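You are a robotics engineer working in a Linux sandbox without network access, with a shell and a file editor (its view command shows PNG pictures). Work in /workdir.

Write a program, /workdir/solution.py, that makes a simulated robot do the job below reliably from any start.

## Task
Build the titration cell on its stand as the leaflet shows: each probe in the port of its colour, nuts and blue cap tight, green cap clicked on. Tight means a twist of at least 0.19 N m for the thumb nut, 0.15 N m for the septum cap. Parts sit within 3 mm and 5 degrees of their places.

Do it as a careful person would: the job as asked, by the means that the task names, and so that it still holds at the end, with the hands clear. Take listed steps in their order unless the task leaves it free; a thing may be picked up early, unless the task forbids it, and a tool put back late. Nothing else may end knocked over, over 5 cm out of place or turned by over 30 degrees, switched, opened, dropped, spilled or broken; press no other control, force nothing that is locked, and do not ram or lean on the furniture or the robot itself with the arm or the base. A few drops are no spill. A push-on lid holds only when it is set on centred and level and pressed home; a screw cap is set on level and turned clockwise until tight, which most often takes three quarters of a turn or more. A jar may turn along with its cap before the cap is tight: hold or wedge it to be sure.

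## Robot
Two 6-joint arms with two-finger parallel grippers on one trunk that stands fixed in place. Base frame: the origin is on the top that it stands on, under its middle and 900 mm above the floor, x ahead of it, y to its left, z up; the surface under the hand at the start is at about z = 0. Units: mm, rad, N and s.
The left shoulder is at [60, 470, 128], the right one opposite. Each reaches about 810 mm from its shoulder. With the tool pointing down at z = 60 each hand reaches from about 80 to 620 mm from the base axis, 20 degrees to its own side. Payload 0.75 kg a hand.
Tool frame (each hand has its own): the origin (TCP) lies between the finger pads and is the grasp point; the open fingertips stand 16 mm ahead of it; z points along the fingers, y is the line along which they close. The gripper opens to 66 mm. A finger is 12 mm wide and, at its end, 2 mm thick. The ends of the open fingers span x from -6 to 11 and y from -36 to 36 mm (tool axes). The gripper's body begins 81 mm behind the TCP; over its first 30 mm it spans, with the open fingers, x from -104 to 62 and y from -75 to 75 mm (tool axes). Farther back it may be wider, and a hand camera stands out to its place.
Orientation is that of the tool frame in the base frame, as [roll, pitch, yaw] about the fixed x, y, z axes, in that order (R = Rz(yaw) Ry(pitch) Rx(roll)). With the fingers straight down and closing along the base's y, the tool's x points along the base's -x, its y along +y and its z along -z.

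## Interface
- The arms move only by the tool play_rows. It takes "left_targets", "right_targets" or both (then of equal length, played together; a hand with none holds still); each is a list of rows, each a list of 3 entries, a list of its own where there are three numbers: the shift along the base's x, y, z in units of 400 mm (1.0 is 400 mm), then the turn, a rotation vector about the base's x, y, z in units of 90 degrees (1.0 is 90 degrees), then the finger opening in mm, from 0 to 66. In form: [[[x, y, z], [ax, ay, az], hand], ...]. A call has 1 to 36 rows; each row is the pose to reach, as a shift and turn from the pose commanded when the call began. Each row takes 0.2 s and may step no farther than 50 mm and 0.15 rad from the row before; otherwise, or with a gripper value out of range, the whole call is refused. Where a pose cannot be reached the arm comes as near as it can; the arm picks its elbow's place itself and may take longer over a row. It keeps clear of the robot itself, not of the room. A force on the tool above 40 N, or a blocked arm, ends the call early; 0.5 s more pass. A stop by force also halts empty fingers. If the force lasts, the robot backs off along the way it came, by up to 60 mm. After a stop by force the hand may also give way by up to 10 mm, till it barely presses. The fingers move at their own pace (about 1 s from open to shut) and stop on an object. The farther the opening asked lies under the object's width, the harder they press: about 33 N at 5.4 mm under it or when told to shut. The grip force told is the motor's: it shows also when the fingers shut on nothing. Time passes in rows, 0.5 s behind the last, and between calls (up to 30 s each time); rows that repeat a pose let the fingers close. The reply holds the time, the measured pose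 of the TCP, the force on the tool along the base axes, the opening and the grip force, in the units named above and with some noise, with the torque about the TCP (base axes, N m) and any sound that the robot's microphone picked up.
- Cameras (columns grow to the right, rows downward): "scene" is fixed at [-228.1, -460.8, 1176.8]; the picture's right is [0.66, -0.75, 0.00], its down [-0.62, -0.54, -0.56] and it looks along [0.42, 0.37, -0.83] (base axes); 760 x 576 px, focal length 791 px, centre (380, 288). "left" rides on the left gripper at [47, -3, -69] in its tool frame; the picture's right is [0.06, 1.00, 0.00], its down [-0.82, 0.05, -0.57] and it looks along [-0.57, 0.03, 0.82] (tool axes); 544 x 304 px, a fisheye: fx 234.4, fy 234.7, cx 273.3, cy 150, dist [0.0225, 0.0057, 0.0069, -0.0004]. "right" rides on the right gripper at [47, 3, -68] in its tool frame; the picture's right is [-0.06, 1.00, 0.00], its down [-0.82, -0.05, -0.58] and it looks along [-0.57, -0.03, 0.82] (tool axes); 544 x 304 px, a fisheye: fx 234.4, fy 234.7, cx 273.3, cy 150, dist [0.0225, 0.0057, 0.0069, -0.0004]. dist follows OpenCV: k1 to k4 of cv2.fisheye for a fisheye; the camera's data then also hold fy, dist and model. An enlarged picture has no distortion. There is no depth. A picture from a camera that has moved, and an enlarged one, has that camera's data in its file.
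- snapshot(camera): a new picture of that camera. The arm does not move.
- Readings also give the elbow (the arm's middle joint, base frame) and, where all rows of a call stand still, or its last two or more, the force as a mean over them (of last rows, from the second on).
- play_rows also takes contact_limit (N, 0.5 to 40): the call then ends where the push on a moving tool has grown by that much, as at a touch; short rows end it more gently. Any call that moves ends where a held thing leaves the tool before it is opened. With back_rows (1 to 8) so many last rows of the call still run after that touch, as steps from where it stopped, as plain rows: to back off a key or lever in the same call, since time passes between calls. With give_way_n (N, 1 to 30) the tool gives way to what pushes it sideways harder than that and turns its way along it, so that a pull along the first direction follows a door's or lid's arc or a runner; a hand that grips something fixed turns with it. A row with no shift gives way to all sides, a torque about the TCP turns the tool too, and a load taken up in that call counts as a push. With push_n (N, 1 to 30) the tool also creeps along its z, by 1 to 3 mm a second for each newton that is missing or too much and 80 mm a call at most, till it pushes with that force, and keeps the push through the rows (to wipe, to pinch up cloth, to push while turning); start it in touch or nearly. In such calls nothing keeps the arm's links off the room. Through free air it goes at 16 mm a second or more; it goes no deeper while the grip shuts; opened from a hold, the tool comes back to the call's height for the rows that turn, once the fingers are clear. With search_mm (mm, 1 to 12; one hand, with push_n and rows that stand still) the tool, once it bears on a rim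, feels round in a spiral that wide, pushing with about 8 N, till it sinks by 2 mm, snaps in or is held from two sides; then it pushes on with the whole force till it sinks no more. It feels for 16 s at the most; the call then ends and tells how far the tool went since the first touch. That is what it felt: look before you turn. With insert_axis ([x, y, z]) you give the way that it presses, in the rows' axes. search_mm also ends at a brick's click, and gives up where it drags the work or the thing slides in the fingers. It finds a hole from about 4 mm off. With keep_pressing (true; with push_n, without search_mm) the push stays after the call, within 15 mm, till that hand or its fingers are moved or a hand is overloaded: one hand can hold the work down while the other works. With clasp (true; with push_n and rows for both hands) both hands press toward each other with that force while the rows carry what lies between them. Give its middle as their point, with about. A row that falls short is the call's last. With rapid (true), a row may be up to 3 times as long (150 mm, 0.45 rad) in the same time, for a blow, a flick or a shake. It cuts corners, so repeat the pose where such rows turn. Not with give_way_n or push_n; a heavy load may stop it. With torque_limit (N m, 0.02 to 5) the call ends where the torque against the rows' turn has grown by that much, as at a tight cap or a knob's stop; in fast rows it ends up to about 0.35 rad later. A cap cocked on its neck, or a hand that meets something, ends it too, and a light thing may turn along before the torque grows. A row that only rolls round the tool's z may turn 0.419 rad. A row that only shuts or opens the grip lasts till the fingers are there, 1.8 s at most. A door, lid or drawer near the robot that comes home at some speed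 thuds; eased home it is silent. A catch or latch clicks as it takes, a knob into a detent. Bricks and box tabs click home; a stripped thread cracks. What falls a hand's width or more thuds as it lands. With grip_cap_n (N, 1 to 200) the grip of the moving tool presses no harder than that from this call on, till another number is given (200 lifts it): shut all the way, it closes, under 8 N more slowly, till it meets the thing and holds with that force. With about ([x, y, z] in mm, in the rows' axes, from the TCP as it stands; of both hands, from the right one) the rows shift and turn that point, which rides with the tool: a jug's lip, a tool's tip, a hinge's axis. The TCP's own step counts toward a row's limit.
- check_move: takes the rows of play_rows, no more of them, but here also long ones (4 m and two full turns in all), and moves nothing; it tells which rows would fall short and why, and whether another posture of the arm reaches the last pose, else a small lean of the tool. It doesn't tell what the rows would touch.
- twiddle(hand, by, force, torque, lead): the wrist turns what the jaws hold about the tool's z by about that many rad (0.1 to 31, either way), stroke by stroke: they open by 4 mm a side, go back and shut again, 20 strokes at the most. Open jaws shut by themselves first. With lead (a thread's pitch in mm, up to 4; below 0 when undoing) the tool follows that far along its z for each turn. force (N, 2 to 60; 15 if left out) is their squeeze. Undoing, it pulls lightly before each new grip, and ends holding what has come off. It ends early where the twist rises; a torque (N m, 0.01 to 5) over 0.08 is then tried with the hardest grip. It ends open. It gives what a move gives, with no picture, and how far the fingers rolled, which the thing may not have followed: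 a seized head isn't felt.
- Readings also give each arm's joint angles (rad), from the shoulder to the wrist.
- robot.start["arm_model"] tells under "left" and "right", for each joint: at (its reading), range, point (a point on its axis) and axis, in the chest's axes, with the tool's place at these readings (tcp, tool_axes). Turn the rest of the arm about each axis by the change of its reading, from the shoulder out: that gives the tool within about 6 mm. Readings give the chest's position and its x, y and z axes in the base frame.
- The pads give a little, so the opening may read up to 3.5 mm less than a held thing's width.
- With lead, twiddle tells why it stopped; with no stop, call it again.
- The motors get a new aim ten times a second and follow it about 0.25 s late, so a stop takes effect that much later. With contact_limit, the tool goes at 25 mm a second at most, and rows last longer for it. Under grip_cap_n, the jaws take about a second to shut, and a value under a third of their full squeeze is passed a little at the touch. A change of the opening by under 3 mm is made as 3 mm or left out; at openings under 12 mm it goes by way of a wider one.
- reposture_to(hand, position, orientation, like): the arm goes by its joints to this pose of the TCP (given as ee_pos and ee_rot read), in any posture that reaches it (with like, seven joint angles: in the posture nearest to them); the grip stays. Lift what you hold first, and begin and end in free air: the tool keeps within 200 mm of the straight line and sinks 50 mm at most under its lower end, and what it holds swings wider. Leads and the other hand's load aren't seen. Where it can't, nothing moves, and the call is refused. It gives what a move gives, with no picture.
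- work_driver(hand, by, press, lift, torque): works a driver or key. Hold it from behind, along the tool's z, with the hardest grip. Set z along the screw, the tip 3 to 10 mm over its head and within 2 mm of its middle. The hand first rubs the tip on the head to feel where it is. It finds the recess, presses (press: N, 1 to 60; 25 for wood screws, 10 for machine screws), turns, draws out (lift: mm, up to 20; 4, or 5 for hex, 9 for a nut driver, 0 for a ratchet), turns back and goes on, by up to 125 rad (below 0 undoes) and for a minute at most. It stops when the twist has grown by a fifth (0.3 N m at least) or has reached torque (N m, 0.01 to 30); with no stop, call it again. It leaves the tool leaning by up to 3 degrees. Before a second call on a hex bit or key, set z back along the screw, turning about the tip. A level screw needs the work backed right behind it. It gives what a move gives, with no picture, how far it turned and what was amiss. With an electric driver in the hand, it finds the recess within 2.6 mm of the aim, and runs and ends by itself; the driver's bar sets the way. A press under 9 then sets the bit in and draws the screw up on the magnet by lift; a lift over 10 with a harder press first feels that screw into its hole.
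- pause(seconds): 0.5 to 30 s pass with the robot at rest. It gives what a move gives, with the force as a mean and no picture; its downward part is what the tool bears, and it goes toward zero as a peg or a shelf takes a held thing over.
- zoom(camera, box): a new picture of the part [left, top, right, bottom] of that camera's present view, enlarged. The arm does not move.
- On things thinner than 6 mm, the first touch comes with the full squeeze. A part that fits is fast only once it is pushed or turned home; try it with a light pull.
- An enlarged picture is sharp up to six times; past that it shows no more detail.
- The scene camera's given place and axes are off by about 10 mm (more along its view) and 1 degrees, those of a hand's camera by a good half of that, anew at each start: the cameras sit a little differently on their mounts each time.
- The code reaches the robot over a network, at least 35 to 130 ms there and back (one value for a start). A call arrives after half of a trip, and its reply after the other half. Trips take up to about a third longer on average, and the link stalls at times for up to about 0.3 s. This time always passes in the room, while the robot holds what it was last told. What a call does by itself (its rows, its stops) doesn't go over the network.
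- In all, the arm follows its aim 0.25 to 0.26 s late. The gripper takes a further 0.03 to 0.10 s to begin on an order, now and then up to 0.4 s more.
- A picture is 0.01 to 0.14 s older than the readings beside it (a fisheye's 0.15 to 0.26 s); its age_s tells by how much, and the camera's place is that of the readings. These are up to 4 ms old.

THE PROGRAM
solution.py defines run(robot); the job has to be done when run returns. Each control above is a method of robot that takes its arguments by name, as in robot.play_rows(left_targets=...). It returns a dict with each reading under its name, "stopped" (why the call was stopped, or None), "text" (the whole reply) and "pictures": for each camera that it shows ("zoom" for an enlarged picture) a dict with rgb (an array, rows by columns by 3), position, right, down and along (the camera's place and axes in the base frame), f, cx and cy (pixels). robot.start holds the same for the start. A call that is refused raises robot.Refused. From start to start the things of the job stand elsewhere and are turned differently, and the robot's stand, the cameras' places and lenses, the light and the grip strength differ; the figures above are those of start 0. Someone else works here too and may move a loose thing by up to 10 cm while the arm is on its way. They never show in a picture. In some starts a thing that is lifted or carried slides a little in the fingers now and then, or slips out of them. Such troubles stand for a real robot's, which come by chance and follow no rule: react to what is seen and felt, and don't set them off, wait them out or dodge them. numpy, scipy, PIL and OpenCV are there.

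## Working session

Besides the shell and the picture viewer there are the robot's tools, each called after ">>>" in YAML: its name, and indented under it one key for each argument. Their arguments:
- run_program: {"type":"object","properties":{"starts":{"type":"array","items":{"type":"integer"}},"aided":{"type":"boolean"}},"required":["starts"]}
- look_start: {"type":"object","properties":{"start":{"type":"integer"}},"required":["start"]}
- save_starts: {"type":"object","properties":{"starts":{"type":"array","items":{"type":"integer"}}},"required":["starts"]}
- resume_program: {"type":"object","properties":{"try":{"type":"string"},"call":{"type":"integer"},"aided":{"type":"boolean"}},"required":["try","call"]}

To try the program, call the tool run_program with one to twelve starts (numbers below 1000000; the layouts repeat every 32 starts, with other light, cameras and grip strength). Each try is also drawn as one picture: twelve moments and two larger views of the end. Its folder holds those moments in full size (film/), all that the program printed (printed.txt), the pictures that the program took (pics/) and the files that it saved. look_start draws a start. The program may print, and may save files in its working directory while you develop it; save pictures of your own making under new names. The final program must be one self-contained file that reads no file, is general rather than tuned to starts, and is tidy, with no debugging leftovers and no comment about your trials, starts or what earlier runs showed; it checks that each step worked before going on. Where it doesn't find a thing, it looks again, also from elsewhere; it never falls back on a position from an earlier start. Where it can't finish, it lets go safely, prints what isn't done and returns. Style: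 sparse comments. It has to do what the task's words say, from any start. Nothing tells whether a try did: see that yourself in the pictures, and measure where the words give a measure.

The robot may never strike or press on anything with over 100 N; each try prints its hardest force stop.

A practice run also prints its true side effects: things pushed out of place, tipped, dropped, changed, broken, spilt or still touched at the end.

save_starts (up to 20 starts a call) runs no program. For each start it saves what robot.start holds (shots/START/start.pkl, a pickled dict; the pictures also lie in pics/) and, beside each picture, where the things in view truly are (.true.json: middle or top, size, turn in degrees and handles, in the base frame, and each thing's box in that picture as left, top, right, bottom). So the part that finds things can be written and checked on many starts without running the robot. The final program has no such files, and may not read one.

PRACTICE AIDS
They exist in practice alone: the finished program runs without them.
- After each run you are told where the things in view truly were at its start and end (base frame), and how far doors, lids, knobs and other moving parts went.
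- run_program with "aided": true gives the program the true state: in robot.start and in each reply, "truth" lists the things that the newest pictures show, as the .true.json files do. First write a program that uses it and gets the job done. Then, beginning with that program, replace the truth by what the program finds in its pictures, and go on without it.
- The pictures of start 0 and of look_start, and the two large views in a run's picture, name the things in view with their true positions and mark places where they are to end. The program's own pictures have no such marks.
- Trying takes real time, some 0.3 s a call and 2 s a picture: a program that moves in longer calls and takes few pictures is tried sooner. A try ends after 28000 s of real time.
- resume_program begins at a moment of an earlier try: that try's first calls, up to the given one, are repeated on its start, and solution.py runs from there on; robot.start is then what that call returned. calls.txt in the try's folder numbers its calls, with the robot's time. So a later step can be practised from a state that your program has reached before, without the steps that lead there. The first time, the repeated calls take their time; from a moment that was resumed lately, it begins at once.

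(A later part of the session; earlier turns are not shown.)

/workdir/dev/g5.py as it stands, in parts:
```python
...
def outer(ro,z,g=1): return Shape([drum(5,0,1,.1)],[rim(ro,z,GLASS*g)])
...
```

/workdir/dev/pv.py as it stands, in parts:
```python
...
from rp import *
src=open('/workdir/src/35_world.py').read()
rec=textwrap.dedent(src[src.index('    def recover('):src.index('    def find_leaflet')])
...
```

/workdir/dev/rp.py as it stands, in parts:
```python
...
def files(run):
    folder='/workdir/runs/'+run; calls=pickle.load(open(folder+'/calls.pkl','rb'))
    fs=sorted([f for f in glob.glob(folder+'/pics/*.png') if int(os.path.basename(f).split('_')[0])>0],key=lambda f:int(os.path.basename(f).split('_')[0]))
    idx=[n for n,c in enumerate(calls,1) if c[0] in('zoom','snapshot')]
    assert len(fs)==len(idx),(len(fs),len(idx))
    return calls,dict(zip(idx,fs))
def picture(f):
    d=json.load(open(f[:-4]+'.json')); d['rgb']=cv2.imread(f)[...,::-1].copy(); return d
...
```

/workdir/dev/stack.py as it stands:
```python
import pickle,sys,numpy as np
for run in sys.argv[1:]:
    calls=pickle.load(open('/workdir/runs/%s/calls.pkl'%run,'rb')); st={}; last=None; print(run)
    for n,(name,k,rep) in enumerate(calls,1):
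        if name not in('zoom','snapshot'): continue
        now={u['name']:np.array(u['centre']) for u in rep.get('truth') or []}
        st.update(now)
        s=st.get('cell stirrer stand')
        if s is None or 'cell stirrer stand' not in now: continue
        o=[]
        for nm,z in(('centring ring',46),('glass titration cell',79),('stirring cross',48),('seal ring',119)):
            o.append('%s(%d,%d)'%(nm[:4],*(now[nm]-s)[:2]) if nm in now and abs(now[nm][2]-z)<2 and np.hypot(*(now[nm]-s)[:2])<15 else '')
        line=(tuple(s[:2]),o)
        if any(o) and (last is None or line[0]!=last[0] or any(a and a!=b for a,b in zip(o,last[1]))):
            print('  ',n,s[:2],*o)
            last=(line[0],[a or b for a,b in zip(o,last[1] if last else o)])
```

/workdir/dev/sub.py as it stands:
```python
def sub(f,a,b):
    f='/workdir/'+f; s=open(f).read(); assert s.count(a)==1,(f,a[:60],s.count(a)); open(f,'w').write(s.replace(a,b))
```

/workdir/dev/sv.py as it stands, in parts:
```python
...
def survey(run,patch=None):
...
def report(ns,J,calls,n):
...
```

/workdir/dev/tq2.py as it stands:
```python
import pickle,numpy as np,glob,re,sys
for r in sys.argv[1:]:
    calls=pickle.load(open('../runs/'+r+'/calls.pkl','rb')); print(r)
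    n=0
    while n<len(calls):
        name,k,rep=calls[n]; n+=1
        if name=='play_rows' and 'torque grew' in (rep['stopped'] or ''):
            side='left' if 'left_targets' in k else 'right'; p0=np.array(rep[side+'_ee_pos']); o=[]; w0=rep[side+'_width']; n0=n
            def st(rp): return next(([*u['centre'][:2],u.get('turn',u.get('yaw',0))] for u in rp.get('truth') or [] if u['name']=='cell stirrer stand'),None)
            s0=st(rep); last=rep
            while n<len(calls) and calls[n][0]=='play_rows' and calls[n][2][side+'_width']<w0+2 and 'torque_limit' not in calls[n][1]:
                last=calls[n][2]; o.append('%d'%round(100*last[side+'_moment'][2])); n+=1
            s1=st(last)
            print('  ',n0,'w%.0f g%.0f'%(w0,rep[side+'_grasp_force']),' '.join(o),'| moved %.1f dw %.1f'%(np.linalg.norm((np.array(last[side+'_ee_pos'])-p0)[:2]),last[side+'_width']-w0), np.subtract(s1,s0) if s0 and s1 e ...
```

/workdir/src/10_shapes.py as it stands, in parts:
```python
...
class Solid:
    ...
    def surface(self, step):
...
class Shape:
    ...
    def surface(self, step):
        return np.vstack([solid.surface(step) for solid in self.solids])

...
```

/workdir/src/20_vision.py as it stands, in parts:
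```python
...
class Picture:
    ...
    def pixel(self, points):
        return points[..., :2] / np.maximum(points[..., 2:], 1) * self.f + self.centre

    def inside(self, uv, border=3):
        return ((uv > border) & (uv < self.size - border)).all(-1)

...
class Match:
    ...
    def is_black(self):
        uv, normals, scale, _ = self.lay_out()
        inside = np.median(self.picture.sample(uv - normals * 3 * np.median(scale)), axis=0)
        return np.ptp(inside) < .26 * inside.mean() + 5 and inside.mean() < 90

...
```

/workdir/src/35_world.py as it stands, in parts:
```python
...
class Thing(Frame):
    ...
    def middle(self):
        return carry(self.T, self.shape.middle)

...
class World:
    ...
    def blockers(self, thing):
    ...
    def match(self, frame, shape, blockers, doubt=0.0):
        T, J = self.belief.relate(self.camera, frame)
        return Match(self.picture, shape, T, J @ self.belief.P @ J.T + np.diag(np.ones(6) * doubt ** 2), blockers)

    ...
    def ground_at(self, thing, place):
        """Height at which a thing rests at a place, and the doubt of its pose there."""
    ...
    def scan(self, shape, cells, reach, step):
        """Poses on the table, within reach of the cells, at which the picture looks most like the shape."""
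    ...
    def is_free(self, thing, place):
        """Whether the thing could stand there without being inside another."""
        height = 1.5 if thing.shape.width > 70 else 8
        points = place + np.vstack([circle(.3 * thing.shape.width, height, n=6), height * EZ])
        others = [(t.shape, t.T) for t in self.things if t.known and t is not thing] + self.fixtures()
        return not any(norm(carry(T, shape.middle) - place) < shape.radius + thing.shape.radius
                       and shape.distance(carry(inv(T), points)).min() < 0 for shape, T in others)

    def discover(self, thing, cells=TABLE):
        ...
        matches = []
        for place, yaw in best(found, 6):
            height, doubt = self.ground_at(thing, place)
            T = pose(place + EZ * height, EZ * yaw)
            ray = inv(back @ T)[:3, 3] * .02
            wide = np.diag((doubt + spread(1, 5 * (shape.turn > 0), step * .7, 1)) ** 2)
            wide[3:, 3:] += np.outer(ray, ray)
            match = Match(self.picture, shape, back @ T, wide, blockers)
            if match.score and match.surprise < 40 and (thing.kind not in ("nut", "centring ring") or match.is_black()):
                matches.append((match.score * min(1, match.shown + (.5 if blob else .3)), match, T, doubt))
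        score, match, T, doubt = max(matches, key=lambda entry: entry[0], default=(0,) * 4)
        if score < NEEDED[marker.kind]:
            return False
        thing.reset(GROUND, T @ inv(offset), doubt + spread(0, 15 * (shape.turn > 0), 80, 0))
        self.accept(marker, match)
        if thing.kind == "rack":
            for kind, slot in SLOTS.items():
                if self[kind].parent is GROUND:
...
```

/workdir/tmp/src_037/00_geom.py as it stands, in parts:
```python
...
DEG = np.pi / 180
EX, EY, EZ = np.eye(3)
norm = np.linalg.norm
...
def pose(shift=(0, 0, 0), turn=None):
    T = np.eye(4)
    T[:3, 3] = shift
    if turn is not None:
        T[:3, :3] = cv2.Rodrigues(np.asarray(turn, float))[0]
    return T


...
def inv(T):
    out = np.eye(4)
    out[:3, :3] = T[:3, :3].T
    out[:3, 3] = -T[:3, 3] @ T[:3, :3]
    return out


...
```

```bash
cd /workdir; python dev/stack.py 037_start{64,65,67,68,70,71,73,77,79,81}; cd dev; python tq2.py 037_start{64,65,67,68,70,71,73,77,79,81} 2>&1 | tail -60
```

```text
037_start64
   67 [424. 162.] cent(-1,0)   
   92 [424. 162.] cent(-1,0) glas(-1,1)  
   145 [424. 162.] cent(0,-1) glas(0,-2) stir(0,-2) 
   166 [424. 162.] cent(0,-1) glas(0,-2) stir(1,-2) seal(0,-2)
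   231 [424. 162.] cent(0,-1) glas(0,-2) stir(0,-2) seal(0,-2)
   268 [422. 161.] cent(1,-1) glas(0,-2) stir(1,-2) seal(1,-2)
   324 [422. 161.] cent(1,-1) glas(0,-2) stir(1,-2) seal(1,-3)
   360 [423. 161.] cent(0,-1) glas(0,-2) stir(0,-2) seal(0,-2)
   519 [423. 161.] cent(0,-1) glas(0,-2) stir(0,-2) seal(0,-3)
037_start65
   66 [271. 177.] cent(0,0)   
   90 [271. 177.] cent(1,0) glas(1,1)  
   143 [271. 177.] cent(1,0) glas(1,-1) stir(0,1) 
   167 [271. 177.] cent(1,0) glas(1,0) stir(0,1) seal(0,1)
   245 [272. 178.] cent(0,0) glas(0,0) stir(0,1) seal(0,1)
   269 [272. 178.] cent(0,0) glas(0,0) stir(0,1) seal(-1,1)
   374 [271. 178.] cent(1,1) glas(1,0) stir(0,2) seal(0,1)
   452 [271. 178.] cent(1,1) glas(1,0) stir(1,2) seal(0,1)
   574 [271. 179.] cent(1,0) glas(1,-1) stir(1,1) seal(0,0)
037_start67
   200 [ 488. -387.] cent(0,-1)   
   226 [ 488. -387.] cent(-1,-1) glas(-1,-1)  
   250 [ 488. -387.] cent(1,-1) glas(2,-1) stir(1,1) 
   271 [ 488. -387.] cent(1,-1) glas(2,-1) stir(1,1) seal(1,0)
   298 [ 488. -387.] cent(1,-1) glas(2,-1) stir(2,1) seal(1,0)
   360 [ 488. -388.] cent(1,0) glas(2,0) stir(2,2) seal(1,1)
   413 [ 487. -386.] cent(1,0) glas(1,0) stir(1,2) seal(0,0)
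   512 [ 486. -386.] cent(1,0) glas(2,-1) stir(2,1) seal(1,-1)
   532 [ 486. -386.] cent(1,0) glas(2,0) stir(2,1) seal(1,0)
   556 [ 486. -386.] cent(1,0) glas(2,-1) stir(2,1) seal(1,-1)
037_start68
   158 [ 437. -251.] cent(0,1)   
   185 [ 437. -251.] cent(0,0) glas(0,-1)  
   248 [ 437. -251.] cent(0,0) glas(0,-1) stir(-2,-1) 
   273 [ 437. -251.] cent(0,0) glas(0,-1) stir(-1,-1) seal(0,0)
   299 [ 437. -251.] cent(0,0) glas(1,-1) stir(-1,-1) seal(1,0)
   326 [ 437. -251.] cent(0,0) glas(0,-1) stir(-1,-1) seal(1,0)
   450 [ 437. -252.] cent(0,-1) glas(1,-2) stir(-1,-2) seal(1,-1)
   536 [ 436. -253.] cent(0,0) glas(1,-1) stir(-1,-1) seal(1,0)
   559 [ 436. -253.] cent(0,0) glas(1,0) stir(-1,-1) seal(1,0)
   585 [ 436. -252.] cent(0,-1) glas(1,-1) stir(-1,-2) seal(0,-1)
   615 [ 436. -252.] cent(0,-1) glas(1,-1) stir(-1,-2) seal(1,-1)
   654 [ 436. -253.] cent(0,0) glas(1,0) stir(-1,-1) seal(1,0)
   714 [ 436. -252.] cent(0,-1) glas(1,-1) stir(-1,-2) seal(1,-1)
037_start70
   63 [305. 150.] cent(0,1)   
   87 [305. 150.] cent(1,0) glas(2,0)  
   138 [305. 150.] cent(0,-1) glas(0,-2) stir(0,-2) 
   148 [305. 150.] cent(0,-1) glas(1,-2)  
   162 [305. 150.] cent(1,0) glas(2,-1) stir(3,0) 
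   183 [305. 150.] cent(1,0) glas(2,-1) stir(3,0) seal(2,0)
   265 [307. 152.] cent(1,-1) glas(2,-1) stir(2,-1) seal(2,0)
   380 [306. 152.] cent(2,0) glas(3,-1) stir(3,0) seal(2,0)
   421 [306. 152.] cent(2,-1) glas(3,-1) stir(3,-1) seal(2,0)
037_start71
   103 [242.  26.] cent(-1,0)   
   133 [242.  26.] cent(-1,1) glas(-1,2)  
   182 [242.  26.] cent(0,0) glas(1,0) stir(2,-2) 
   206 [242.  26.] cent(0,0) glas(1,0) stir(1,-2) seal(1,-1)
   295 [241.  25.] cent(1,0) glas(2,0) stir(2,-2) seal(2,-1)
   326 [242.  25.] cent(0,0) glas(1,-1) stir(1,-2) seal(1,-1)
   362 [242.  26.] cent(0,0) glas(1,-1) stir(1,-2) seal(1,-2)
   398 [241.  26.] cent(1,-1) glas(2,-1) stir(2,-2) 
   435 [241.  26.] cent(1,-1) glas(2,-1) stir(2,-2) seal(2,-2)
   457 [241.  26.] cent(1,-1) glas(2,-1) stir(2,-2) seal(1,-2)
   484 [242.  26.] cent(0,-1) glas(1,-1) stir(1,-2) seal(1,-2)
037_start73
   68 [333. 141.] cent(-1,-1)   
   93 [333. 141.] cent(0,-1) glas(0,-1)  
   145 [333. 141.] cent(1,0) glas(2,-1) stir(1,0) 
   168 [333. 141.] cent(1,0) glas(2,-1) stir(1,0) seal(1,0)
   249 [333. 141.] cent(1,0) glas(2,0) stir(1,0) seal(2,0)
   384 [332. 141.] cent(1,0) glas(2,0) stir(1,0) seal(2,0)
   404 [332. 141.] cent(1,0) glas(2,0) stir(1,0) seal(1,0)
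   428 [332. 141.] cent(1,0) glas(2,-1) stir(1,0) seal(2,0)
   452 [332. 141.] cent(1,0) glas(2,0) stir(1,0) seal(2,0)
037_start77
   65 [255. 203.] cent(0,0)   
   89 [255. 203.] cent(0,1) glas(0,1)  
   139 [255. 205.] cent(0,1) glas(-1,1) stir(-4,6) 
   152 [255. 205.] cent(0,1) glas(-1,2)  
   167 [255. 205.] cent(0,0) glas(1,0) stir(0,1) 
   189 [255. 205.] cent(0,0) glas(0,0) stir(0,1) seal(1,0)
   277 [255. 206.] cent(0,0) glas(0,-1) stir(0,0) seal(1,0)
   332 [255. 206.] cent(0,-1) glas(0,-1) stir(0,0) seal(1,-1)
   356 [255. 206.] cent(0,0) glas(0,-1) stir(0,0) seal(1,-1)
   392 [255. 206.] cent(0,0) glas(0,-1) stir(0,0) seal(1,0)
037_start79
   172 [ 477. -275.] cent(0,0)   
   199 [ 477. -275.] cent(-1,0) glas(-2,0)  
   251 [ 477. -275.] cent(-1,0) glas(-1,0) stir(0,1) 
   273 [ 477. -275.] cent(-1,0) glas(-1,0) stir(0,1) seal(-1,0)
   298 [ 477. -275.] cent(-1,0) glas(-1,0) stir(0,1) seal(-1,-1)
   462 [ 477. -275.] cent(-1,0) glas(-2,0) stir(-1,1) seal(-1,-1)
   545 [ 476. -275.] cent(0,0) glas(-1,0) stir(0,1) seal(0,-1)
   591 [ 476. -275.] cent(0,0) glas(-1,-1) stir(0,1) seal(0,-1)
   625 [ 476. -275.] cent(0,0) glas(-1,0) stir(1,1) seal(0,-1)
   727 [ 476. -279.] cent(0,0) glas(-1,0) stir(1,1) seal(0,-1)
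037_start81
   183 [ 433. -240.] cent(0,0)   
   231 [ 433. -240.] cent(0,0) glas(0,-1)  
   280 [ 433. -240.] cent(0,0) glas(1,0) stir(1,1) 
   303 [ 433. -240.] cent(0,0) glas(1,0) stir(1,1) seal(0,0)
   398 [ 432. -240.] cent(1,0) glas(2,0) stir(2,1) seal(1,0)
   489 [ 432. -240.] cent(1,-1) glas(1,-1) stir(1,1) seal(1,0)
   607 [ 432. -240.] cent(1,-1) glas(2,0) stir(2,1) seal(1,0)
   666 [ 432. -240.] cent(1,-1) glas(2,0) stir(1,1) seal(1,0)
   801 [ 432. -240.] cent(1,-1) glas(1,0) stir(1,1) seal(1,0)
   478 w25 g33 16 20 22 21 22 28 23 30 29 | moved 0.3 dw 0.0 [0. 0. 0.]
   501 w24 g33 13 14 18 15 17 23 22 25 25 23 23 26 22 28 26 | moved 1.0 dw 0.0 [0. 0. 0.]
   529 w23 g33 8 37 46 | moved 0.2 dw 0.0 [0. 0. 0.]
   636 w29 g33 13 14 34 | moved 0.1 dw 0.0 [0. 0. 0.]
037_start65
   390 w25 g33 19 21 23 27 26 19 7 5 | moved 0.1 dw -1.5 [0. 0. 0.]
   399 w23 g33 17 27 29 33 | moved 0.1 dw 0.0 [0. 0. 0.]
   416 w24 g33 19 22 24 26 24 19 27 27 29 | moved 0.5 dw 0.0 [0. 0. 0.]
   438 w25 g33 15 16 17 20 23 18 29 25 23 28 30 | moved 0.4 dw 0.0 [0. 0. 0.]
   462 w23 g32 26 40 | moved 0.1 dw 0.2 [0. 0. 0.]
   546 w29 g33 10 40 | moved 0.2 dw 0.0 [0. 0. 0.]
037_start67
   505 w25 g31 20 17 33 32 | moved 0.4 dw 0.0 [0. 0. 0.]
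   523 w23 g31 27 21 26 24 25 31 | moved 0.2 dw 0.3 [0. 0. 0.]
   542 w24 g31 18 20 21 24 21 26 19 24 23 28 33 | moved 0.5 dw 0.0 [0. 0. 0.]
   566 w23 g31 36 60 | moved 0.1 dw 0.0 [0. 0. 0.]
   676 w29 g31 24 31 | moved 0.1 dw 0.0 [0. 0. 0.]
037_start68
   553 w24 g28 23 31 32 | moved 0.1 dw 0.0 [0. 0. 0.]
   571 w24 g28 19 19 20 21 21 25 23 25 22 28 32 | moved 1.4 dw 0.0 [0. 1. 0.]
   596 w24 g28 14 14 11 18 14 17 19 19 19 20 19 26 28 23 27 29 | moved 0.2 dw 0.0 [0. 0. 0.]
   626 w23 g28 24 37 | moved 0.0 dw 0.0 [0. 0. 0.]
   726 w29 g28 26 41 | moved 0.1 dw 0.0 [0. 0. 0.]
037_start70
   392 w24 g32 19 27 27 32 36 | moved 0.2 dw 0.0 [0. 0. 0.]
   411 w24 g32 22 20 22 26 29 24 28 | moved 0.5 dw 0.0 [0. 0. 0.]
   431 w23 g32 15 16 10 19 19 17 20 20 15 18 23 17 18 23 24 23 26 24 26 28 31 | moved 1.4 dw 0.0 [0. 0. 0.]
   465 w23 g32 14 31 39 | moved 0.1 dw 0.0 [0. 0. 0.]
   556 w29 g32 22 45 | moved 0.3 dw -0.3 [0. 0. 0.]
037_start71
   446 w24 g23 24 25 24 24 26 31 28 | moved 0.1 dw 0.0 [0. 0. 0.]
   467 w23 g23 11 13 14 17 19 22 28 24 24 23 24 27 23 32 | moved 1.9 dw 0.3 [0. 0. 0.]
   494 w25 g23 11 12 15 14 20 14 19 16 18 19 3 6 | moved 1.2 dw -1.3 [0. 0. 0.]
   507 w23 g23 17 24 24 25 27 25 28 32 | moved 0.0 dw 0.0 [0. 0. 0.]
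   531 w24 g23 28 36 | moved 0.2 dw 0.0 [0. 0. 0.]
   620 w30 g23 12 37 | moved 0.0 dw 0.0 [0. 0. 0.]
037_start73
   396 w23 g29 19 27 24 26 29 | moved 0.2 dw 0.0 [0. 0. 0.]
   415 w25 g29 16 21 21 23 21 22 25 26 28 27 | moved 0.4 dw 0.0 [0. 0. 0.]
   438 w24 g29 20 24 23 18 17 24 21 26 30 26 27 | moved 0.4 dw 0.0 [0. 0. 0.]
   462 w24 g29 24 54 | moved 0.3 dw 0.0 [0. 0. 0.]
   542 w29 g29 16 43 | moved 0.1 dw 0.0 [0. 0. 0.]
037_start77
   408 w24 g25 18 17 26 30 30 29 | moved 0.1 dw 0.0 [0. 0. 0.]
   428 w25 g25 19 13 24 20 25 23 24 24 26 24 26 31 | moved 0.4 dw 0.0 [0. 0. 0.]
   453 w25 g25 14 15 20 19 22 13 9 22 20 27 23 19 20 20 25 21 26 26 31 25 | moved 1.7 dw -1.7 [0. 0. 0.]
   486 w25 g25 21 27 24 25 21 1 16 33 39 | moved 0.3 dw -1.7 [0. 0. 0.]
   569 w30 g25 12 41 | moved 0.0 dw 0.0 [0. 0. 0.]
037_start79
   557 w24 g32 17 23 26 24 27 33 | moved 0.2 dw 0.0 [0. 0. 0.]
   577 w24 g33 23 21 23 23 23 25 22 28 23 27 29 | moved 0.5 dw 0.0 [0. 0. 0.]
   601 w24 g33 17 13 14 19 19 15 19 19 19 19 14 19 20 21 18 26 26 21 25 21 41 | moved 1.6 dw 0.0 [0. 0. 0.]
   635 w25 g33 24 50 | moved 0.2 dw 0.0 [0. 0. 0.]
   740 w29 g33 25 39 | moved 0.2 dw 0.0 [0. 0. 0.]
037_start81
   597 w23 g24 19 16 22 25 27 27 27 | moved 0.5 dw 0.0 [0. 0. 0.]
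   617 w23 g24 13 16 17 21 18 22 21 21 23 24 25 24 22 27 27 28 | moved 3.1 dw 0.0 [0. 0. 0.]
   648 w25 g24 16 19 14 15 18 15 19 21 26 25 24 28 26 27 27 | moved 0.2 dw 0.0 [0. 0. 0.]
   676 w25 g24 8 14 1 12 32 48 | moved 0.3 dw -1.5 [0. 0. 0.]
   813 w29 g24 27 37 | moved 0.3 dw 0.0 [0. 0. 0.]
```

```bash
cd /workdir/dev; (python s3.py 036_start35 septum s35 > ../tmp/s35.txt 2>&1 &) ; python s3.py 036_start19 nut s19 2>&1 | tail -30; sleep 5; cat ../tmp/s35.txt | tail
```

```text
5 found nut [ 105. -182.    8.] true [ 107. -166.    9.] tilt0 z[0.0, 17.0] est-true [ -2.4 -16.2  -0.5]
5 found nut [ 568. -441.    8.] true [ 566. -423.    9.] tilt0 z[0.0, 17.0] est-true [  1.9 -18.1  -0.5]
5 found nut [ 250. -399.    9.] true [ 107. -166.    9.] tilt0 z[0.0, 17.0] est-true [ 143.4 -233.     0. ]
6 track nut [ 250. -396.   11.] 0.52 1.0 False 1
7 track nut [ 251. -394.   12.] 0.52 1.0 False 1
8 track nut [ 251. -394.   12.] 0.34 0.37 False 1
19 track nut [ 246. -388.   12.] 0.57 1.0 True 2
25 track nut [ 248. -388.   12.] 0.11 1.0 False 1
29 track nut [ 254. -388.   11.] 0.16 1.0 False 0
38 track nut [ 254. -387.   11.] 0.56 1.0 True 1
(41, 'credit1:blue cap credit1:nut OFF:nut 266 leaflet [ 548. -158.  -90.   84.]')
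(42, 'UNKNOWN:septum leaflet [283. -55.  96.  84.]')
Traceback (most recent call last):
  File "/workdir/dev/s3.py", line 25, in <module>
    cv2.imwrite('/workdir/tmp/%s.png'%sys.argv[3],np.vstack([np.hstack(ims[i:i+8]) for i in range(0,len(ims),8)]))
                                                  ~~~~~~~~~^^^^^^^^^^^^^^^^^^^^^^^^^^^^^^^^^^^^^^^^^^^^^^^^^^^^^^
ValueError: need at least one array to concatenate
```

View /workdir/tmp/s19.png

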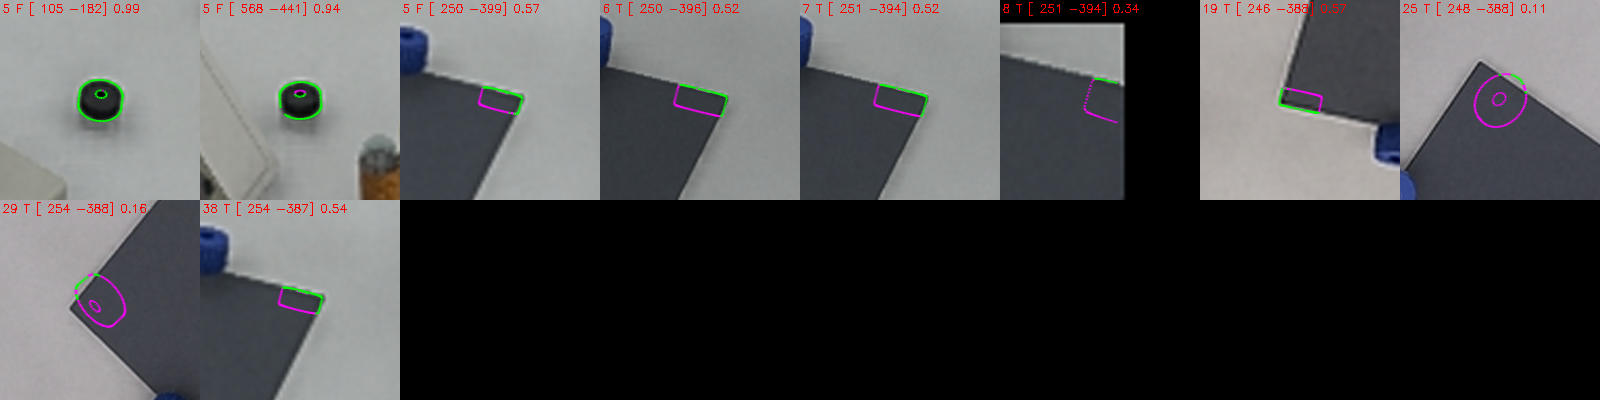

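```bash
cd /workdir; cat src/20_vision.py; cat dev/sv.py; cat src/15_parts.py
```

```text
# ---------------------------------------------------------------- pictures

def balance_of(rgb):
    """Gains that turn the table, the most common bright surface, grey."""
    pixels = cv2.blur(rgb, (5, 5))[::4, ::4].reshape(-1, 3).astype(float) + 1
    level = pixels.mean(1)
    pixels = pixels[(level > np.percentile(level, 55)) & (pixels.max(1) < 252)]
    return 1 / np.median(pixels / pixels.mean(1, keepdims=True), axis=0)


class Picture:
    def __init__(self, data, balance):
        axes = np.array([data["right"], data["down"], data["along"]]).T
        self.stated = pose(data["position"], Rotation.from_matrix(axes).as_rotvec())
        self.f = data["f"]
        self.centre = np.array([data["cx"], data["cy"]]) - .5
        self.size = np.array(data["rgb"].shape[1::-1])
        image = data["rgb"].astype(np.float32) * balance.astype(np.float32)
        self.levels = [cv2.GaussianBlur(image, (0, 0), .6)]
        for _ in range(4):
            self.levels.append(cv2.pyrDown(self.levels[-1]))

    def pixel(self, points):
        return points[..., :2] / np.maximum(points[..., 2:], 1) * self.f + self.centre

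    def inside(self, uv, border=3):
        return ((uv > border) & (uv < self.size - border)).all(-1)

    def sample(self, uv, level=0):
        grid = (uv.reshape(len(uv), -1, 2) / 2 ** level).astype(np.float32, copy=False)
        out = cv2.remap(self.levels[level], grid, None, cv2.INTER_LINEAR,
                        borderMode=cv2.BORDER_REPLICATE)
        return out.reshape(*uv.shape[:-1], 3)

    def project(self, T, points, normals):
        """Pixels, outward picture normals and pixels per mm of edge points."""
        points, normals = carry(T, points), (normals @ T[:3, :3].T)[:, :2]
        length = np.maximum(norm(normals, axis=1), 1e-6)
        return self.pixel(points), normals / length[:, None], self.f / np.maximum(points[:, 2], 1) / length

    def support(self, uv, normals, colours, gap, reverse=-1.0):
        """How clearly (-1 to 1) each edge shows at each of its places uv[edge, place]."""
        level = int(np.clip(np.log2(gap), 0, 4))
        across = (normals[:, None] * gap).astype(np.float32)
        inner, outer = self.sample(uv - across, level), self.sample(uv + across, level)
        step = ((inner - outer) @ colours[:, :, None].astype(np.float32))[..., 0]
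        step = np.clip(step / (2 * (inner[..., 1] + outer[..., 1]) + 40), -1, 1)
        return np.maximum(step, -reverse * step)

    def find_edges(self, uv, normals, colours, reach, reverse):
        """Offsets along the normals to the best edges, and their strengths."""
        offsets = np.arange(-reach - 2, reach + 2.1, .5)
        line = uv[:, None] + normals[:, None] * offsets[:, None]
        along = normals[:, None, ::-1] * (1, -1)
        profile = sum(self.sample(line + along * k) for k in (-1.2, 0, 1.2)) / 3
        step = ((profile[:, :-4] - profile[:, 4:]) @ colours[:, :, None])[..., 0]
        step = np.maximum(step, -reverse * step) / (2 * profile.mean((1, 2))[:, None] + 20)
        left, middle, right = step[:, :-2], step[:, 1:-1], step[:, 2:]
        offsets = offsets[3:-3]
        strength = np.where((middle >= left) & (middle > right), middle, 0).clip(0)
        best = np.arange(len(uv)), (np.sqrt(strength) * np.exp(-.7 * (offsets / reach) ** 2)).argmax(1)
        bend = np.minimum(left - 2 * middle + right, -1e-9)[best]
        return offsets[best[1]] + np.clip(.25 * (left - right)[best] / bend, -.5, .5), strength[best]


def in_view(picture, T, points, blockers):
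    """Which points of a thing at T (camera frame) show in the picture."""
    points = carry(T, points)
    seen = picture.inside(picture.pixel(points)) & (points[:, 2] > 15)
    length = dot(points, points)

    def passes(body, place, grow):
        middle = carry(place, body.middle)
        miss = points * np.clip(points @ middle / length, 0, 1)[:, None] - middle
        return seen & (dot(miss, miss) < (body.radius + grow) ** 2)

    for shape, place, grow in blockers:
        if seen.any() and passes(shape, place, grow).any():
            back = inv(place)
            for solid in shape.solids:
                near = passes(solid, place, grow)
                if near.any():
                    seen[near] = ~solid.hides(carry(back, points[near]), back[:3, 3], grow)
    return seen


class Match:
    """Fit of a shape to a picture, from a guess T (camera frame) with covariance spread."""

    def __init__(self, picture, shape, T, spread, blockers):
        self.picture, self.shape, self.guess, self.blockers = picture, shape, T, blockers
        self.spread = spread + np.diag([1e-10] * 3 + [1e-6] * 3)
        self.prior = np.linalg.inv(self.spread)
        self.twist, self.info = np.zeros(6), np.zeros((6, 6))
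        self.score = self.shown = self.count = self.surprise = 0
        if not self.gather():
            return
        reach = self.shift()
        for k in range(6):
            if k in (0, 3) and not self.gather():
                return
            self.refine(max(1.5, reach * .62 ** k))
        self.score, self.surprise = self.fits.mean(), self.twist @ self.prior @ self.twist

    @property
    def T(self):
        return self.guess @ exp(self.twist)

    def gather(self):
        edges = self.shape.outline(inv(self.T)[:3, 3], 260)
        seen = in_view(self.picture, self.T, edges[0], self.blockers)
        self.points, self.normals, self.colours = (e[seen] for e in edges)
        self.count, self.shown = seen.sum(), seen.sum() / max(len(seen), 1)
        return self.count >= 12

    def lay_out(self):
        uv, normals, scale = self.picture.project(self.T, self.points, self.normals)
        return uv, normals, scale, np.c_[cross(self.points, self.normals), self.normals] * scale[:, None]

    def is_black(self):
        uv, normals, scale, _ = self.lay_out()
        inside = np.median(self.picture.sample(uv - normals * 3 * np.median(scale)), axis=0)
        return np.ptp(inside) < .26 * inside.mean() + 5 and inside.mean() < 90

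    def shift(self):
        """Slides the outline over the picture, in several sizes or turns if these are in doubt.
        Returns how far its edges may still be off."""
        uv, normals, _, J = self.lay_out()
        slide = np.linalg.solve(normals.T @ normals + np.eye(2) * .01, normals.T @ J)
        root = np.linalg.cholesky(self.spread)
        _, doubts, modes = np.linalg.svd((J - normals @ slide) @ root / np.sqrt(len(J)), full_matrices=False)
        count = min(int(doubts[0] / 1.5), 4)
        mode = root @ modes[0] * (count > 0)
        doubts[0] /= 2 * count + 1
        reach, spread = np.clip(2.5 * norm(doubts), 2.5, 9), self.spread - np.outer(mode, mode) * .9
        cover = slide @ spread @ slide.T + np.eye(2) * .5
        span = np.minimum(3.5 * np.sqrt(np.diag(cover)), 110)
        if span.max() < 5 and not count:
            return max(reach, span.max())
        gap = np.clip(span.max() / 14, 1.3, min(4, np.ptp(uv, axis=0).max() / 7 + 1.3))
        gap = max(gap, doubts[0]) if count else gap
        steps = [np.arange(-(s // gap), s // gap + 1) * gap for s in span]
        grid = np.stack(np.meshgrid(*steps), -1).reshape(-1, 2)
        i, weight, best = thin(len(uv), 70), np.linalg.inv(cover), -np.inf
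        for k in np.arange(-count, count + 1) * 2.8 / (count + .5):
            uv, normals, _ = self.picture.project(self.guess @ exp(mode * k), self.points[i], self.normals[i])
            score = self.picture.support(uv[:, None] + grid, normals, self.colours[i], gap, self.shape.reverse).mean(0)
            score -= .008 * (dot(grid @ weight, grid) + k * k)
            if score.max() > best:
                best, self.twist = score.max(), mode * k + spread @ slide.T @ weight @ grid[score.argmax()]
        return max(reach, 1.5 * gap)

    def refine(self, reach):
        uv, normals, scale, J = self.lay_out()
        offset, strength = self.picture.find_edges(uv, normals, self.colours, reach, self.shape.reverse)
        noise = np.hypot(max(.25, reach / 6), .1 * scale)
        trust = np.clip(strength, 0, 1) * (strength > .3) / noise ** 2 * min(1, 24 / len(uv))
        # A seventh unknown takes up that edges show a little outside or inside their places.
        J = np.c_[J, np.hypot(.2, .08 * scale)]
        prior = np.eye(7)
        prior[:6, :6] = self.prior
        step = np.zeros(7)
        for k in range(5):
            miss = offset - J @ step
            weight = trust / (1 + (miss / np.maximum(2 * noise, reach / (k + 1))) ** 2) ** 2
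            H = J.T @ (J * weight[:, None])
            step = np.linalg.solve(H + prior, J.T @ (weight * offset) - prior[:, :6] @ self.twist)
        self.twist = self.twist + step[:6]
        self.info = H[:6, :6] - np.outer(H[6, :6], H[6, :6]) / (H[6, 6] + 1)
        self.fits = np.clip(strength / .7, 0, 1) * (abs(offset - J @ step) < np.maximum(.8, .4 * scale))


"""Replays the fixed part of the survey of runs with the present src."""
import sys,types,os,tempfile,glob,pickle,subprocess
from rp import *
def code():
    parts=[open(f).read() for f in sorted(glob.glob('/workdir/src/[0-9]*.py'))]+[open('/workdir/dev/log.py').read()]
    mod=types.ModuleType('solution'); sys.modules['solution']=mod; exec(compile('\n\n'.join(parts),'solution','exec'),mod.__dict__); return mod.__dict__
def survey(run,patch=None):
    calls,pics=files(run); os.chdir(tempfile.mkdtemp()); ns=code(); D=ns['D']
    if patch: patch(ns)
    start=dict(calls[0][2]); start['pictures']={c:picture('/workdir/runs/%s/pics/000_%s.png'%(run,c)) for c in('scene','left','right')}
    cur=[0]
    class R:
        Refused=type('Refused',(Exception,),{})
        def __getattr__(s,name):
            def f(**k):
                if name=='play_rows':
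                    if cur[0]>=40: raise End
                    if calls[cur[0]][0]==name: cur[0]+=1
                    return dict(calls[cur[0]-1][2])
                while calls[cur[0]][0]=='play_rows': cur[0]+=1
                cur[0]+=1; n=cur[0]; c=calls[n-1]
                if n>41 or c[0]!=name or c[1].get('box')!=k.get('box'): raise End
                rep=dict(c[2]); rep['pictures']={'zoom' if name=='zoom' else k['camera']:picture(pics[n])}; return rep
            return f
    r=R(); r.start=start; J=ns['Job'](ns['Proxy'](r))
    try: J.survey()
    except End: pass
    return ns,J,calls,cur[0]
def report(ns,J,calls,n):
    T=[]
    for c in calls[:60]:
        for u in c[2].get('truth') or []:
            if not any(v['name']==u['name'] and np.hypot(*np.subtract(v['centre'],u['centre'])[:2])<5 for v in T): T.append(u)
    o=[]
    for th in J.world.things:
        c=[u for u in T if ns['NAMES'].get(u['name'])==th.kind]
        if not th.known: o.append('UNKNOWN:'+th.kind); continue
        if th.credit<2: o.append('credit%d:%s'%(th.credit,th.kind))
        if not c: continue
        u=min(c,key=lambda u:np.linalg.norm(th.middle-u['centre'])); d=np.linalg.norm((th.middle-u['centre'])[:2])
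        if d>(25 if th.kind=='head' else 12): o.append('OFF:%s %.0f'%(th.kind,d))
        if th.certainty<.5: o.append('%s %s'%(th.kind,th.votes.round(1)))
    L=J.world.leaflet; o.append('leaflet %s'%(None if L is None else np.r_[L[:2,3],ns['yaw_of'](L)*57.3,J.world.leaflet_score*100].round()))
    return n,' '.join(o)
if __name__=='__main__':
    for run in sys.argv[1:]:
        false=[];ins=[];sur=[]
        def patch(ns):
            W=ns['World']; fl=W.find_leaflet; W.find_leaflet=lambda s:(s.leaflet_score<.6 or s.source=='scene' and s.picture.f<800) and fl(s); old=W.discover
            def d(self,th,*a):
                r=old(self,th,*a)
                if r: false.append((ns['D'].n,th.kind,th.middle))
                return r
            W.discover=d
            M=ns['Match']; ob=M.is_black; ac=W.accept
            def ib(self):
                uv,normals,scale,_=self.lay_out(); self.ins=np.median(self.picture.sample(uv-normals*3*np.median(scale)),axis=0).mean(); return ob(self)
            M.is_black=ib
            def acc(self,fr,m):
                if hasattr(m,'ins'): ins.append(int(m.ins))
                if sys._getframe(1).f_code.co_name=='discover': sur.append(int(m.surprise))
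                return ac(self,fr,m)
            W.accept=acc
        ns,J,calls,n=survey(run,patch)
        bad=['%d:%s'%(k,kind) for k,kind,m in false if min(np.linalg.norm(t.middle-m) for t in J.world.things if t.kind==kind)>60]
        print(run,*report(ns,J,calls,n),'false',bad,'ins',max(ins),'sur',max(sur),'last',max(f[0] for f in false),flush=True)
# ---------------------------------------------------------------- the parts

DECK, HEAD_HEIGHT, ROD_TOP, PLATE, RACK_TOP = 36.0, 125.0, 153.0, 14.4, 74.5
RODS = [polar(66, a * DEG)[:2] for a in (90, 210, 330)]
PORTS = {name: polar(30, a * DEG)[:2] for name, a in
         (("electrode", 45), ("drying tube", 135), ("dosing tip", 225), ("drain tube", 315))}
PORT_MARKS = [mark for at, colour, inner in zip(PORTS.values(), (BLUE, GREEN, YELLOW, RED), (7.5, 8.5, 6, 6))
              for mark in (rim(inner + 4, PLATE, colour, at), rim(inner, PLATE, colour, at, (-1, 0)))]
SLOTS = {"drain tube": (-75, 80, 8), "drying tube": (-25, 80, 61),
         "dosing tip": (25, 80, 8), "electrode": (75, 80, 8)}


def stand_shape():
    solids = [block((-80, 80), (-85, 85), (0, DECK), BEIGE, 3.8),
              lathe([(46.2, DECK), (46.2, DECK + 6)], SLATE, bore=39.2, lip=(0, 2))]
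    solids += [lathe([(3, DECK), (3, ROD_TOP - 2), (1.8, ROD_TOP)], STEEL, at) for at in RODS]
    return Shape(solids, turn=2 * np.pi)


def head_shape():
    plan = np.array([carry(rot(a * DEG * EZ), [x, y, 0])[:2] for a in (0, 120, 240)
                     for x, y in ((3.2, 77.6), (-3.2, 77.6), (8.6, 74.4), (-8.6, 74.4), (0, -53))])
    plate = Solid([(x, y, z) for x, y in plan for z in (0, PLATE)], GREY)
    return Shape([plate, drum(10.5, PLATE - 1, 32, .8)], PORT_MARKS, 2 * np.pi)


def rack_shape():
    legs = [block((x - 3.8, x + 3.8), (60.3, 99.7), (3, 60), GREY) for x in (-101, 101)]
    return Shape([block((-125, 125), (-110, 110), (0, 3), GREY),
                  block((-104.8, 104.8), (60.3, 99.7), (59, RACK_TOP), GREY, 1), *legs], turn=2 * np.pi)


def glass_shape(colour):
    return Shape([lathe([(29.2, 19), (47.2, 40), (47.2, 81.3)], colour),
                  lathe([(29.2, 0), (29.2, 19)], colour)])


def bars(length, width, zs, colour, bevel):
    return [block((-length, length), (-width, width), zs, colour, bevel, rot(EZ * yaw)) for yaw in (0, np.pi / 2)]


def tube_probe(colour):
    return Shape([lathe([(7.05, 66), (7.05, 108.5), (5.55, 110)], colour), drum(2, 0, 66, .5)])


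def drying_tube_shape():
    solids = [lathe([(12.1, 16.2), (12.1, 26.7)], GREEN), lathe([(12.1, 26.7), (12.1, 67)], ORANGE),
              drum(12, 66.8, 71, .1), drum(8.7, 71, 80, .5), drum(6.5, 0, 16, .5)]
    return Shape(solids, [rim(12.1, z, colour, out=(0, 1), faces=((1, 0), (-1, 0)))
                          for z, colour in ((26.7, GREEN), (66.9, ORANGE))])


SHAPES = {
    "stand": stand_shape(),
    "rack": rack_shape(),
    "head": head_shape(),
    "seal ring": Shape([drum(50, 7, 12, .6, ORANGE, bore=39), drum(42.6, 0, 7, .6, ORANGE, bore=39)]),
    "centring ring": Shape([drum(38.8, 0, 16, 1, BLACK, bore=30.65, lip=(1.45, 1.45))]),
    "glass": glass_shape(GLASS),
    "blue cap": Shape([drum(15.65, 0, 21.2, 1, BLUE)], [rim(5.4, 21.2, BLACK)]),
    "green cap": Shape([lathe([(12, 0), (12.4, .5), (12.4, 13.3), (10.6, 15.1)], GREEN),
                        drum(3, 15, 19, .8, GREEN)]),
    "septum": Shape([drum(9.7, 6.1, 14, .7, RED), drum(6.1, 0, 6.1, 1.1, RED)]),
    "nut": Shape([drum(13.2, 6, 17, .85, SOOT), drum(7, 0, 6, .3)], [rim(3.3, 17, BLACK)]),
    "cross": Shape(bars(18.3, 4.3, (9.5, 11.5), WHITE, .9) + bars(19, 5, (0, 9), None, 1), turn=np.pi / 2),
    "drain tube": tube_probe(RED),
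    "dosing tip": tube_probe(YELLOW),
    "electrode": Shape([lathe([(8, 66), (8, 107), (6.9, 108.1)], BLUE), drum(4.8, 108, 118, .8),
                        drum(5, 0, 66, .5)]),
    "drying tube": drying_tube_shape(),
}
# What a hand's camera sees of the cross on the table and in the glass, and of the glass: its rim or mirroring floor.
CROSS_NEAR = Shape(bars(19, 5, (0, 12), WHITE, 2.8), reverse=.5)
CROSS_TOP = Shape(bars(17.6, 3.6, (10.5, 11), WHITE, .2), trim=lambda p: abs(p[:, :2]).max(1) > 4.4)
GLASS_RIM = Shape([drum(5, 0, 1, .1)], [rim(47.2, 81.3, GLASS * 1.5)])
GLASS_FLOOR = Shape([drum(5, 0, 1, .1)], [rim(26.8, 4, .3 * GREY - BEIGE)])
# From how many sides a body looks alike, and the finer marks that tell these apart.
TELLTALES = {"stand": (4, Shape(SHAPES["stand"].solids[2:])), "head": (3, Shape(SHAPES["head"].solids[1:], PORT_MARKS))}
```

```bash
cd /workdir/dev; python - <<'E'
from sub import sub
sub('src/35_world.py','''            if match.score and match.surprise < 40 and (thing.kind not in ("nut", "centring ring") or match.is_black()):
''','''            likely = match.score and match.surprise < 40 and norm(match.twist[:2]) < 20 * DEG
            if likely and (thing.kind not in ("nut", "centring ring") or match.is_black()):
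''')
E
cat > s4.py <<'E'
from sv import *
run=sys.argv[1]; kind=sys.argv[2]
calls,pics=files(run)
T=[u for c in calls[:60] for u in (c[2].get('truth') or [])]
ims=[]
def patch(ns):
    W=ns['World']; old=W.discover; fl=W.find_leaflet; W.find_leaflet=lambda s:(s.leaflet_score<.6) and fl(s)
    c=np.array([u['centre'] for u in T if ns['NAMES'].get(u['name'])==kind][0]); print(c)
    def d(self,th,*a):
        r=old(self,th,*a)
        if th.kind==kind:
            P=ns['pose']((c[0],c[1],c[2]-th.shape.middle[2])); back=np.linalg.inv(self.camera.T)
            m=ns['Match'](self.picture,th.shape,back@P,np.diag(ns['spread'](1,0,6,1)**2),self.blockers(th))
            uv=self.picture.pixel(ns['carry'](back,c))
            print(ns['D'].n,r,'score %.2f shown %.2f'%(m.score,m.shown),uv.round(),self.picture.inside(uv),'px',round(self.picture.f*th.shape.radius/ns['carry'](back,c)[2],1))
            if self.picture.inside(uv):
                h=max(30,4*self.picture.f*th.shape.radius/ns['carry'](back,c)[2]); k=100/h; o=uv-h
                img=cv2.warpAffine(np.ascontiguousarray(ns['D'].rgb[...,::-1]),np.array([[k,0,-k*o[0]],[0,k,-k*o[1]]]),(200,200),flags=cv2.INTER_CUBIC)
                cv2.putText(img,'%d %.2f %.2f'%(ns['D'].n,m.score,m.shown),(2,12),0,.38,(0,0,255),1); ims.append(img)
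        return r
    W.discover=d
print(report(*survey(run,patch)))
while len(ims)%6: ims.append(ims[0]*0)
cv2.imwrite('/workdir/tmp/%s.png'%sys.argv[3],np.vstack([np.hstack(ims[i:i+6]) for i in range(0,len(ims),6)]))
E
(python sv.py 036_start19 > ../tmp/s19.txt 2>&1 &); python s4.py 036_start35 septum s35; cat ../tmp/s19.txt
```

```text
[539.  89.  11.]
7 False score 0.96 shown 0.90 [352. 258.] True px 5.8
8 False score 0.99 shown 0.88 [527. 455.] True px 11.6
9 False score 0.99 shown 0.88 [ 47. 255.] True px 11.6
10 False score 0.98 shown 0.88 [586. 115.] True px 11.6
11 False score 0.00 shown 0.00 [126. -62.] False px 11.6
13 False score 0.00 shown 0.00 [110. 452.] True px 5.8
15 False score 0.00 shown 0.00 [-59.  94.] False px 11.6
17 False score 0.00 shown 0.00 [ 55. 285.] True px 8.6
19 False score 1.00 shown 0.36 [287. 227.] True px 8.3
21 False score 0.00 shown 0.00 [563. 192.] False px 9.7
23 False score 0.00 shown 0.00 [680. -26.] False px 14.2
27 False score 0.00 shown 0.00 [453. 487.] True px 4.9
29 False score 0.00 shown 0.00 [742. 130.] False px 10.8
31 False score 0.00 shown 0.00 [649. 197.] False px 10.1
33 False score 0.91 shown 0.97 [340. 292.] True px 6.4
35 False score 0.89 shown 0.41 [112. 305.] True px 6.6
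37 False score 0.00 shown 0.00 [-151.  176.] False px 10.5
40 False score 0.96 shown 0.90 [357. 257.] True px 5.8
(42, 'UNKNOWN:septum leaflet [282. -46.  96.  82.]')
```

View /workdir/tmp/s35.png

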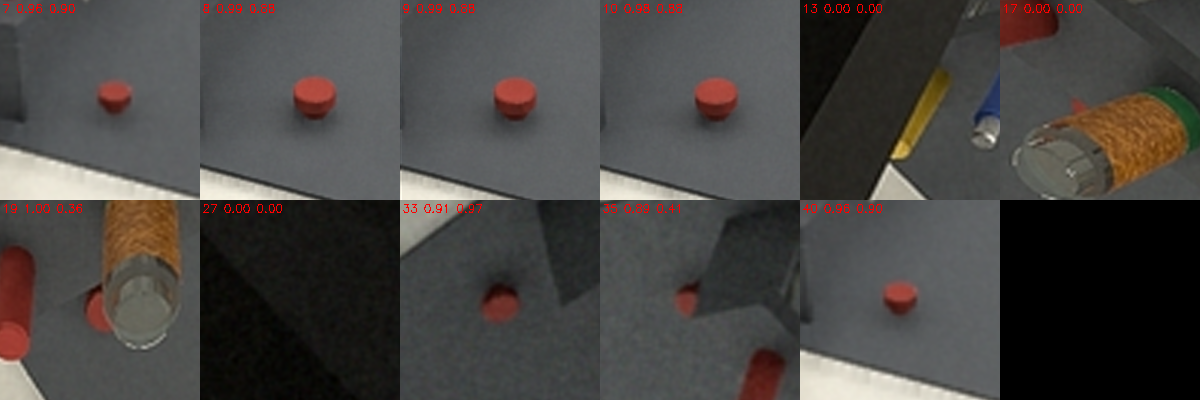

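```bash
cat /workdir/tmp/s19.txt; ls /workdir/runs/036_start35/pics | head -20
```

```text
036_start19 41 credit1:blue cap leaflet [ 548. -158.  -90.   84.] false [] ins 44 sur 7 last 19
000_left.json
000_left.png
000_right.json
000_right.png
000_scene.json
000_scene.png
009_scene.json
009_scene.png
010_zoom.json
010_zoom.png
011_zoom.json
011_zoom.png
012_zoom.json
012_zoom.png
013_zoom.json
013_zoom.png
016_zoom.json
016_zoom.png
018_zoom.json
018_zoom.png
```

```bash
cd /workdir/dev; cat > s5.py <<'E'
from sv import *
run=sys.argv[1]; kind=sys.argv[2]; N=int(sys.argv[3])
calls,pics=files(run)
T=[u for c in calls[:60] for u in (c[2].get('truth') or [])]
def patch(ns):
    W=ns['World']; old=W.discover; fl=W.find_leaflet; W.find_leaflet=lambda s:(s.leaflet_score<.6) and fl(s)
    c=np.array([u['centre'] for u in T if ns['NAMES'].get(u['name'])==kind][0]); print(c)
    def d(self,th,*a):
        if th.kind==kind and ns['D'].n==N:
            shape=th.shape; step=np.clip(shape.radius/6,2.8,7.5); back=np.linalg.inv(self.camera.T); pose=ns['pose']; EZ=ns['EZ']
            found=self.scan(shape,ns['TABLE'],80,step); bl=self.blockers(th)
            probes=shape.surface(8)[ns['thin'](len(shape.surface(8)),30)]
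            for place,yaw in found[:15]:
                height,doubt=self.ground_at(th,place); P=pose(place+EZ*height)
                ray=np.linalg.inv(back@P)[:3,3]*.02
                wide=np.diag((doubt+ns['spread'](1,0,step*.7,1))**2); wide[3:,3:]+=np.outer(ray,ray)
                m=ns['Match'](self.picture,shape,back@P,wide,bl)
                print(place.round(),self.is_free(th,place),ns['in_view'](self.picture,back@pose(place),probes,bl).mean().round(2),height,'score %.2f shown %.2f sur %.1f'%(m.score,m.shown,m.surprise),m.twist.round(2))
            print([(t.kind,t.middle.round()) for t in self.things if t.known])
            raise End
        return old(self,th,*a)
    W.discover=d
survey(run,patch)
E
python s5.py 036_start35 septum 8
```

```text
[539.  89.  11.]
[544.  94.   0.] True 0.82 4.0 score 1.00 shown 0.41 sur 2.2 [ 0.    0.01  0.   -1.91  7.07 -7.99]
[544.  97.   0.] True 0.82 4.0 score 1.00 shown 0.39 sur 5.8 [ 0.01  0.01  0.   -1.45  2.86 -6.86]
[423. 254.   0.] True 0.11 0.0 score 1.00 shown 0.17 sur 3.1 [ 0.   -0.   -0.   -5.42  4.7  -3.74]
[ 25. 184.   0.] True 0.0 0.0 score 0.00 shown 0.00 sur 0.0 [0. 0. 0. 0. 0. 0.]
[443. 200.   0.] True 0.0 0.0 score 0.00 shown 0.00 sur 0.0 [0. 0. 0. 0. 0. 0.]
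[440. 369.   0.] True 0.07 0.0 score 1.00 shown 0.16 sur 3.5 [ 0.01 -0.    0.   -5.13  4.82 -2.45]
[437. 214.   0.] True 0.04 0.0 score 0.00 shown 0.05 sur 0.0 [0. 0. 0. 0. 0. 0.]
[460. 310.   0.] True 0.0 0.0 score 0.00 shown 0.00 sur 0.0 [0. 0. 0. 0. 0. 0.]
[460. 307.   0.] True 0.0 0.0 score 0.00 shown 0.00 sur 0.0 [0. 0. 0. 0. 0. 0.]
[432. 231.   0.] True 0.0 0.0 score 0.00 shown 0.00 sur 0.0 [0. 0. 0. 0. 0. 0.]
[434. 318.   0.] True 0.07 0.0 score 0.00 shown 0.07 sur 0.0 [0. 0. 0. 0. 0. 0.]
[227. 105.   0.] False 0.0 0.0 score 0.00 shown 0.00 sur 0.0 [0. 0. 0. 0. 0. 0.]
[ 92. 100.   0.] False 0.0 0.0 score 0.00 shown 0.00 sur 0.0 [0. 0. 0. 0. 0. 0.]
[451. 271.   0.] True 0.0 0.0 score 0.00 shown 0.00 sur 0.0 [0. 0. 0. 0. 0. 0.]
[109. 178.   0.] True 0.0 0.0 score 0.00 shown 0.00 sur 0.0 [0. 0. 0. 0. 0. 0.]
[('stand', array([ 715., -122.,   77.])), ('rack', array([572., 158.,  37.])), ('head', array([ 420., -393.,   16.])), ('seal ring', array([ 587., -406.,    6.])), ('centring ring', array([ 393., -238.,    8.])), ('glass', array([ 741., -301.,   41.])), ('blue cap', array([397., -30.,  11.])), ('green cap', array([ 400., -107.,    9.])), ('nut', array([ 558., -112.,    8.])), ('nut', array([466., -49.,   8.])), ('nut', array([383., 207.,   8.])), ('cross', array([ 493., -178.,    6.])), ('drain tube', array([483.,  94.,  63.])), ('dosing tip', array([496., 193.,  63.])), ('electrode', array([504., 240.,  67.])), ('drying tube', array([489., 144., 101.]))]
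```

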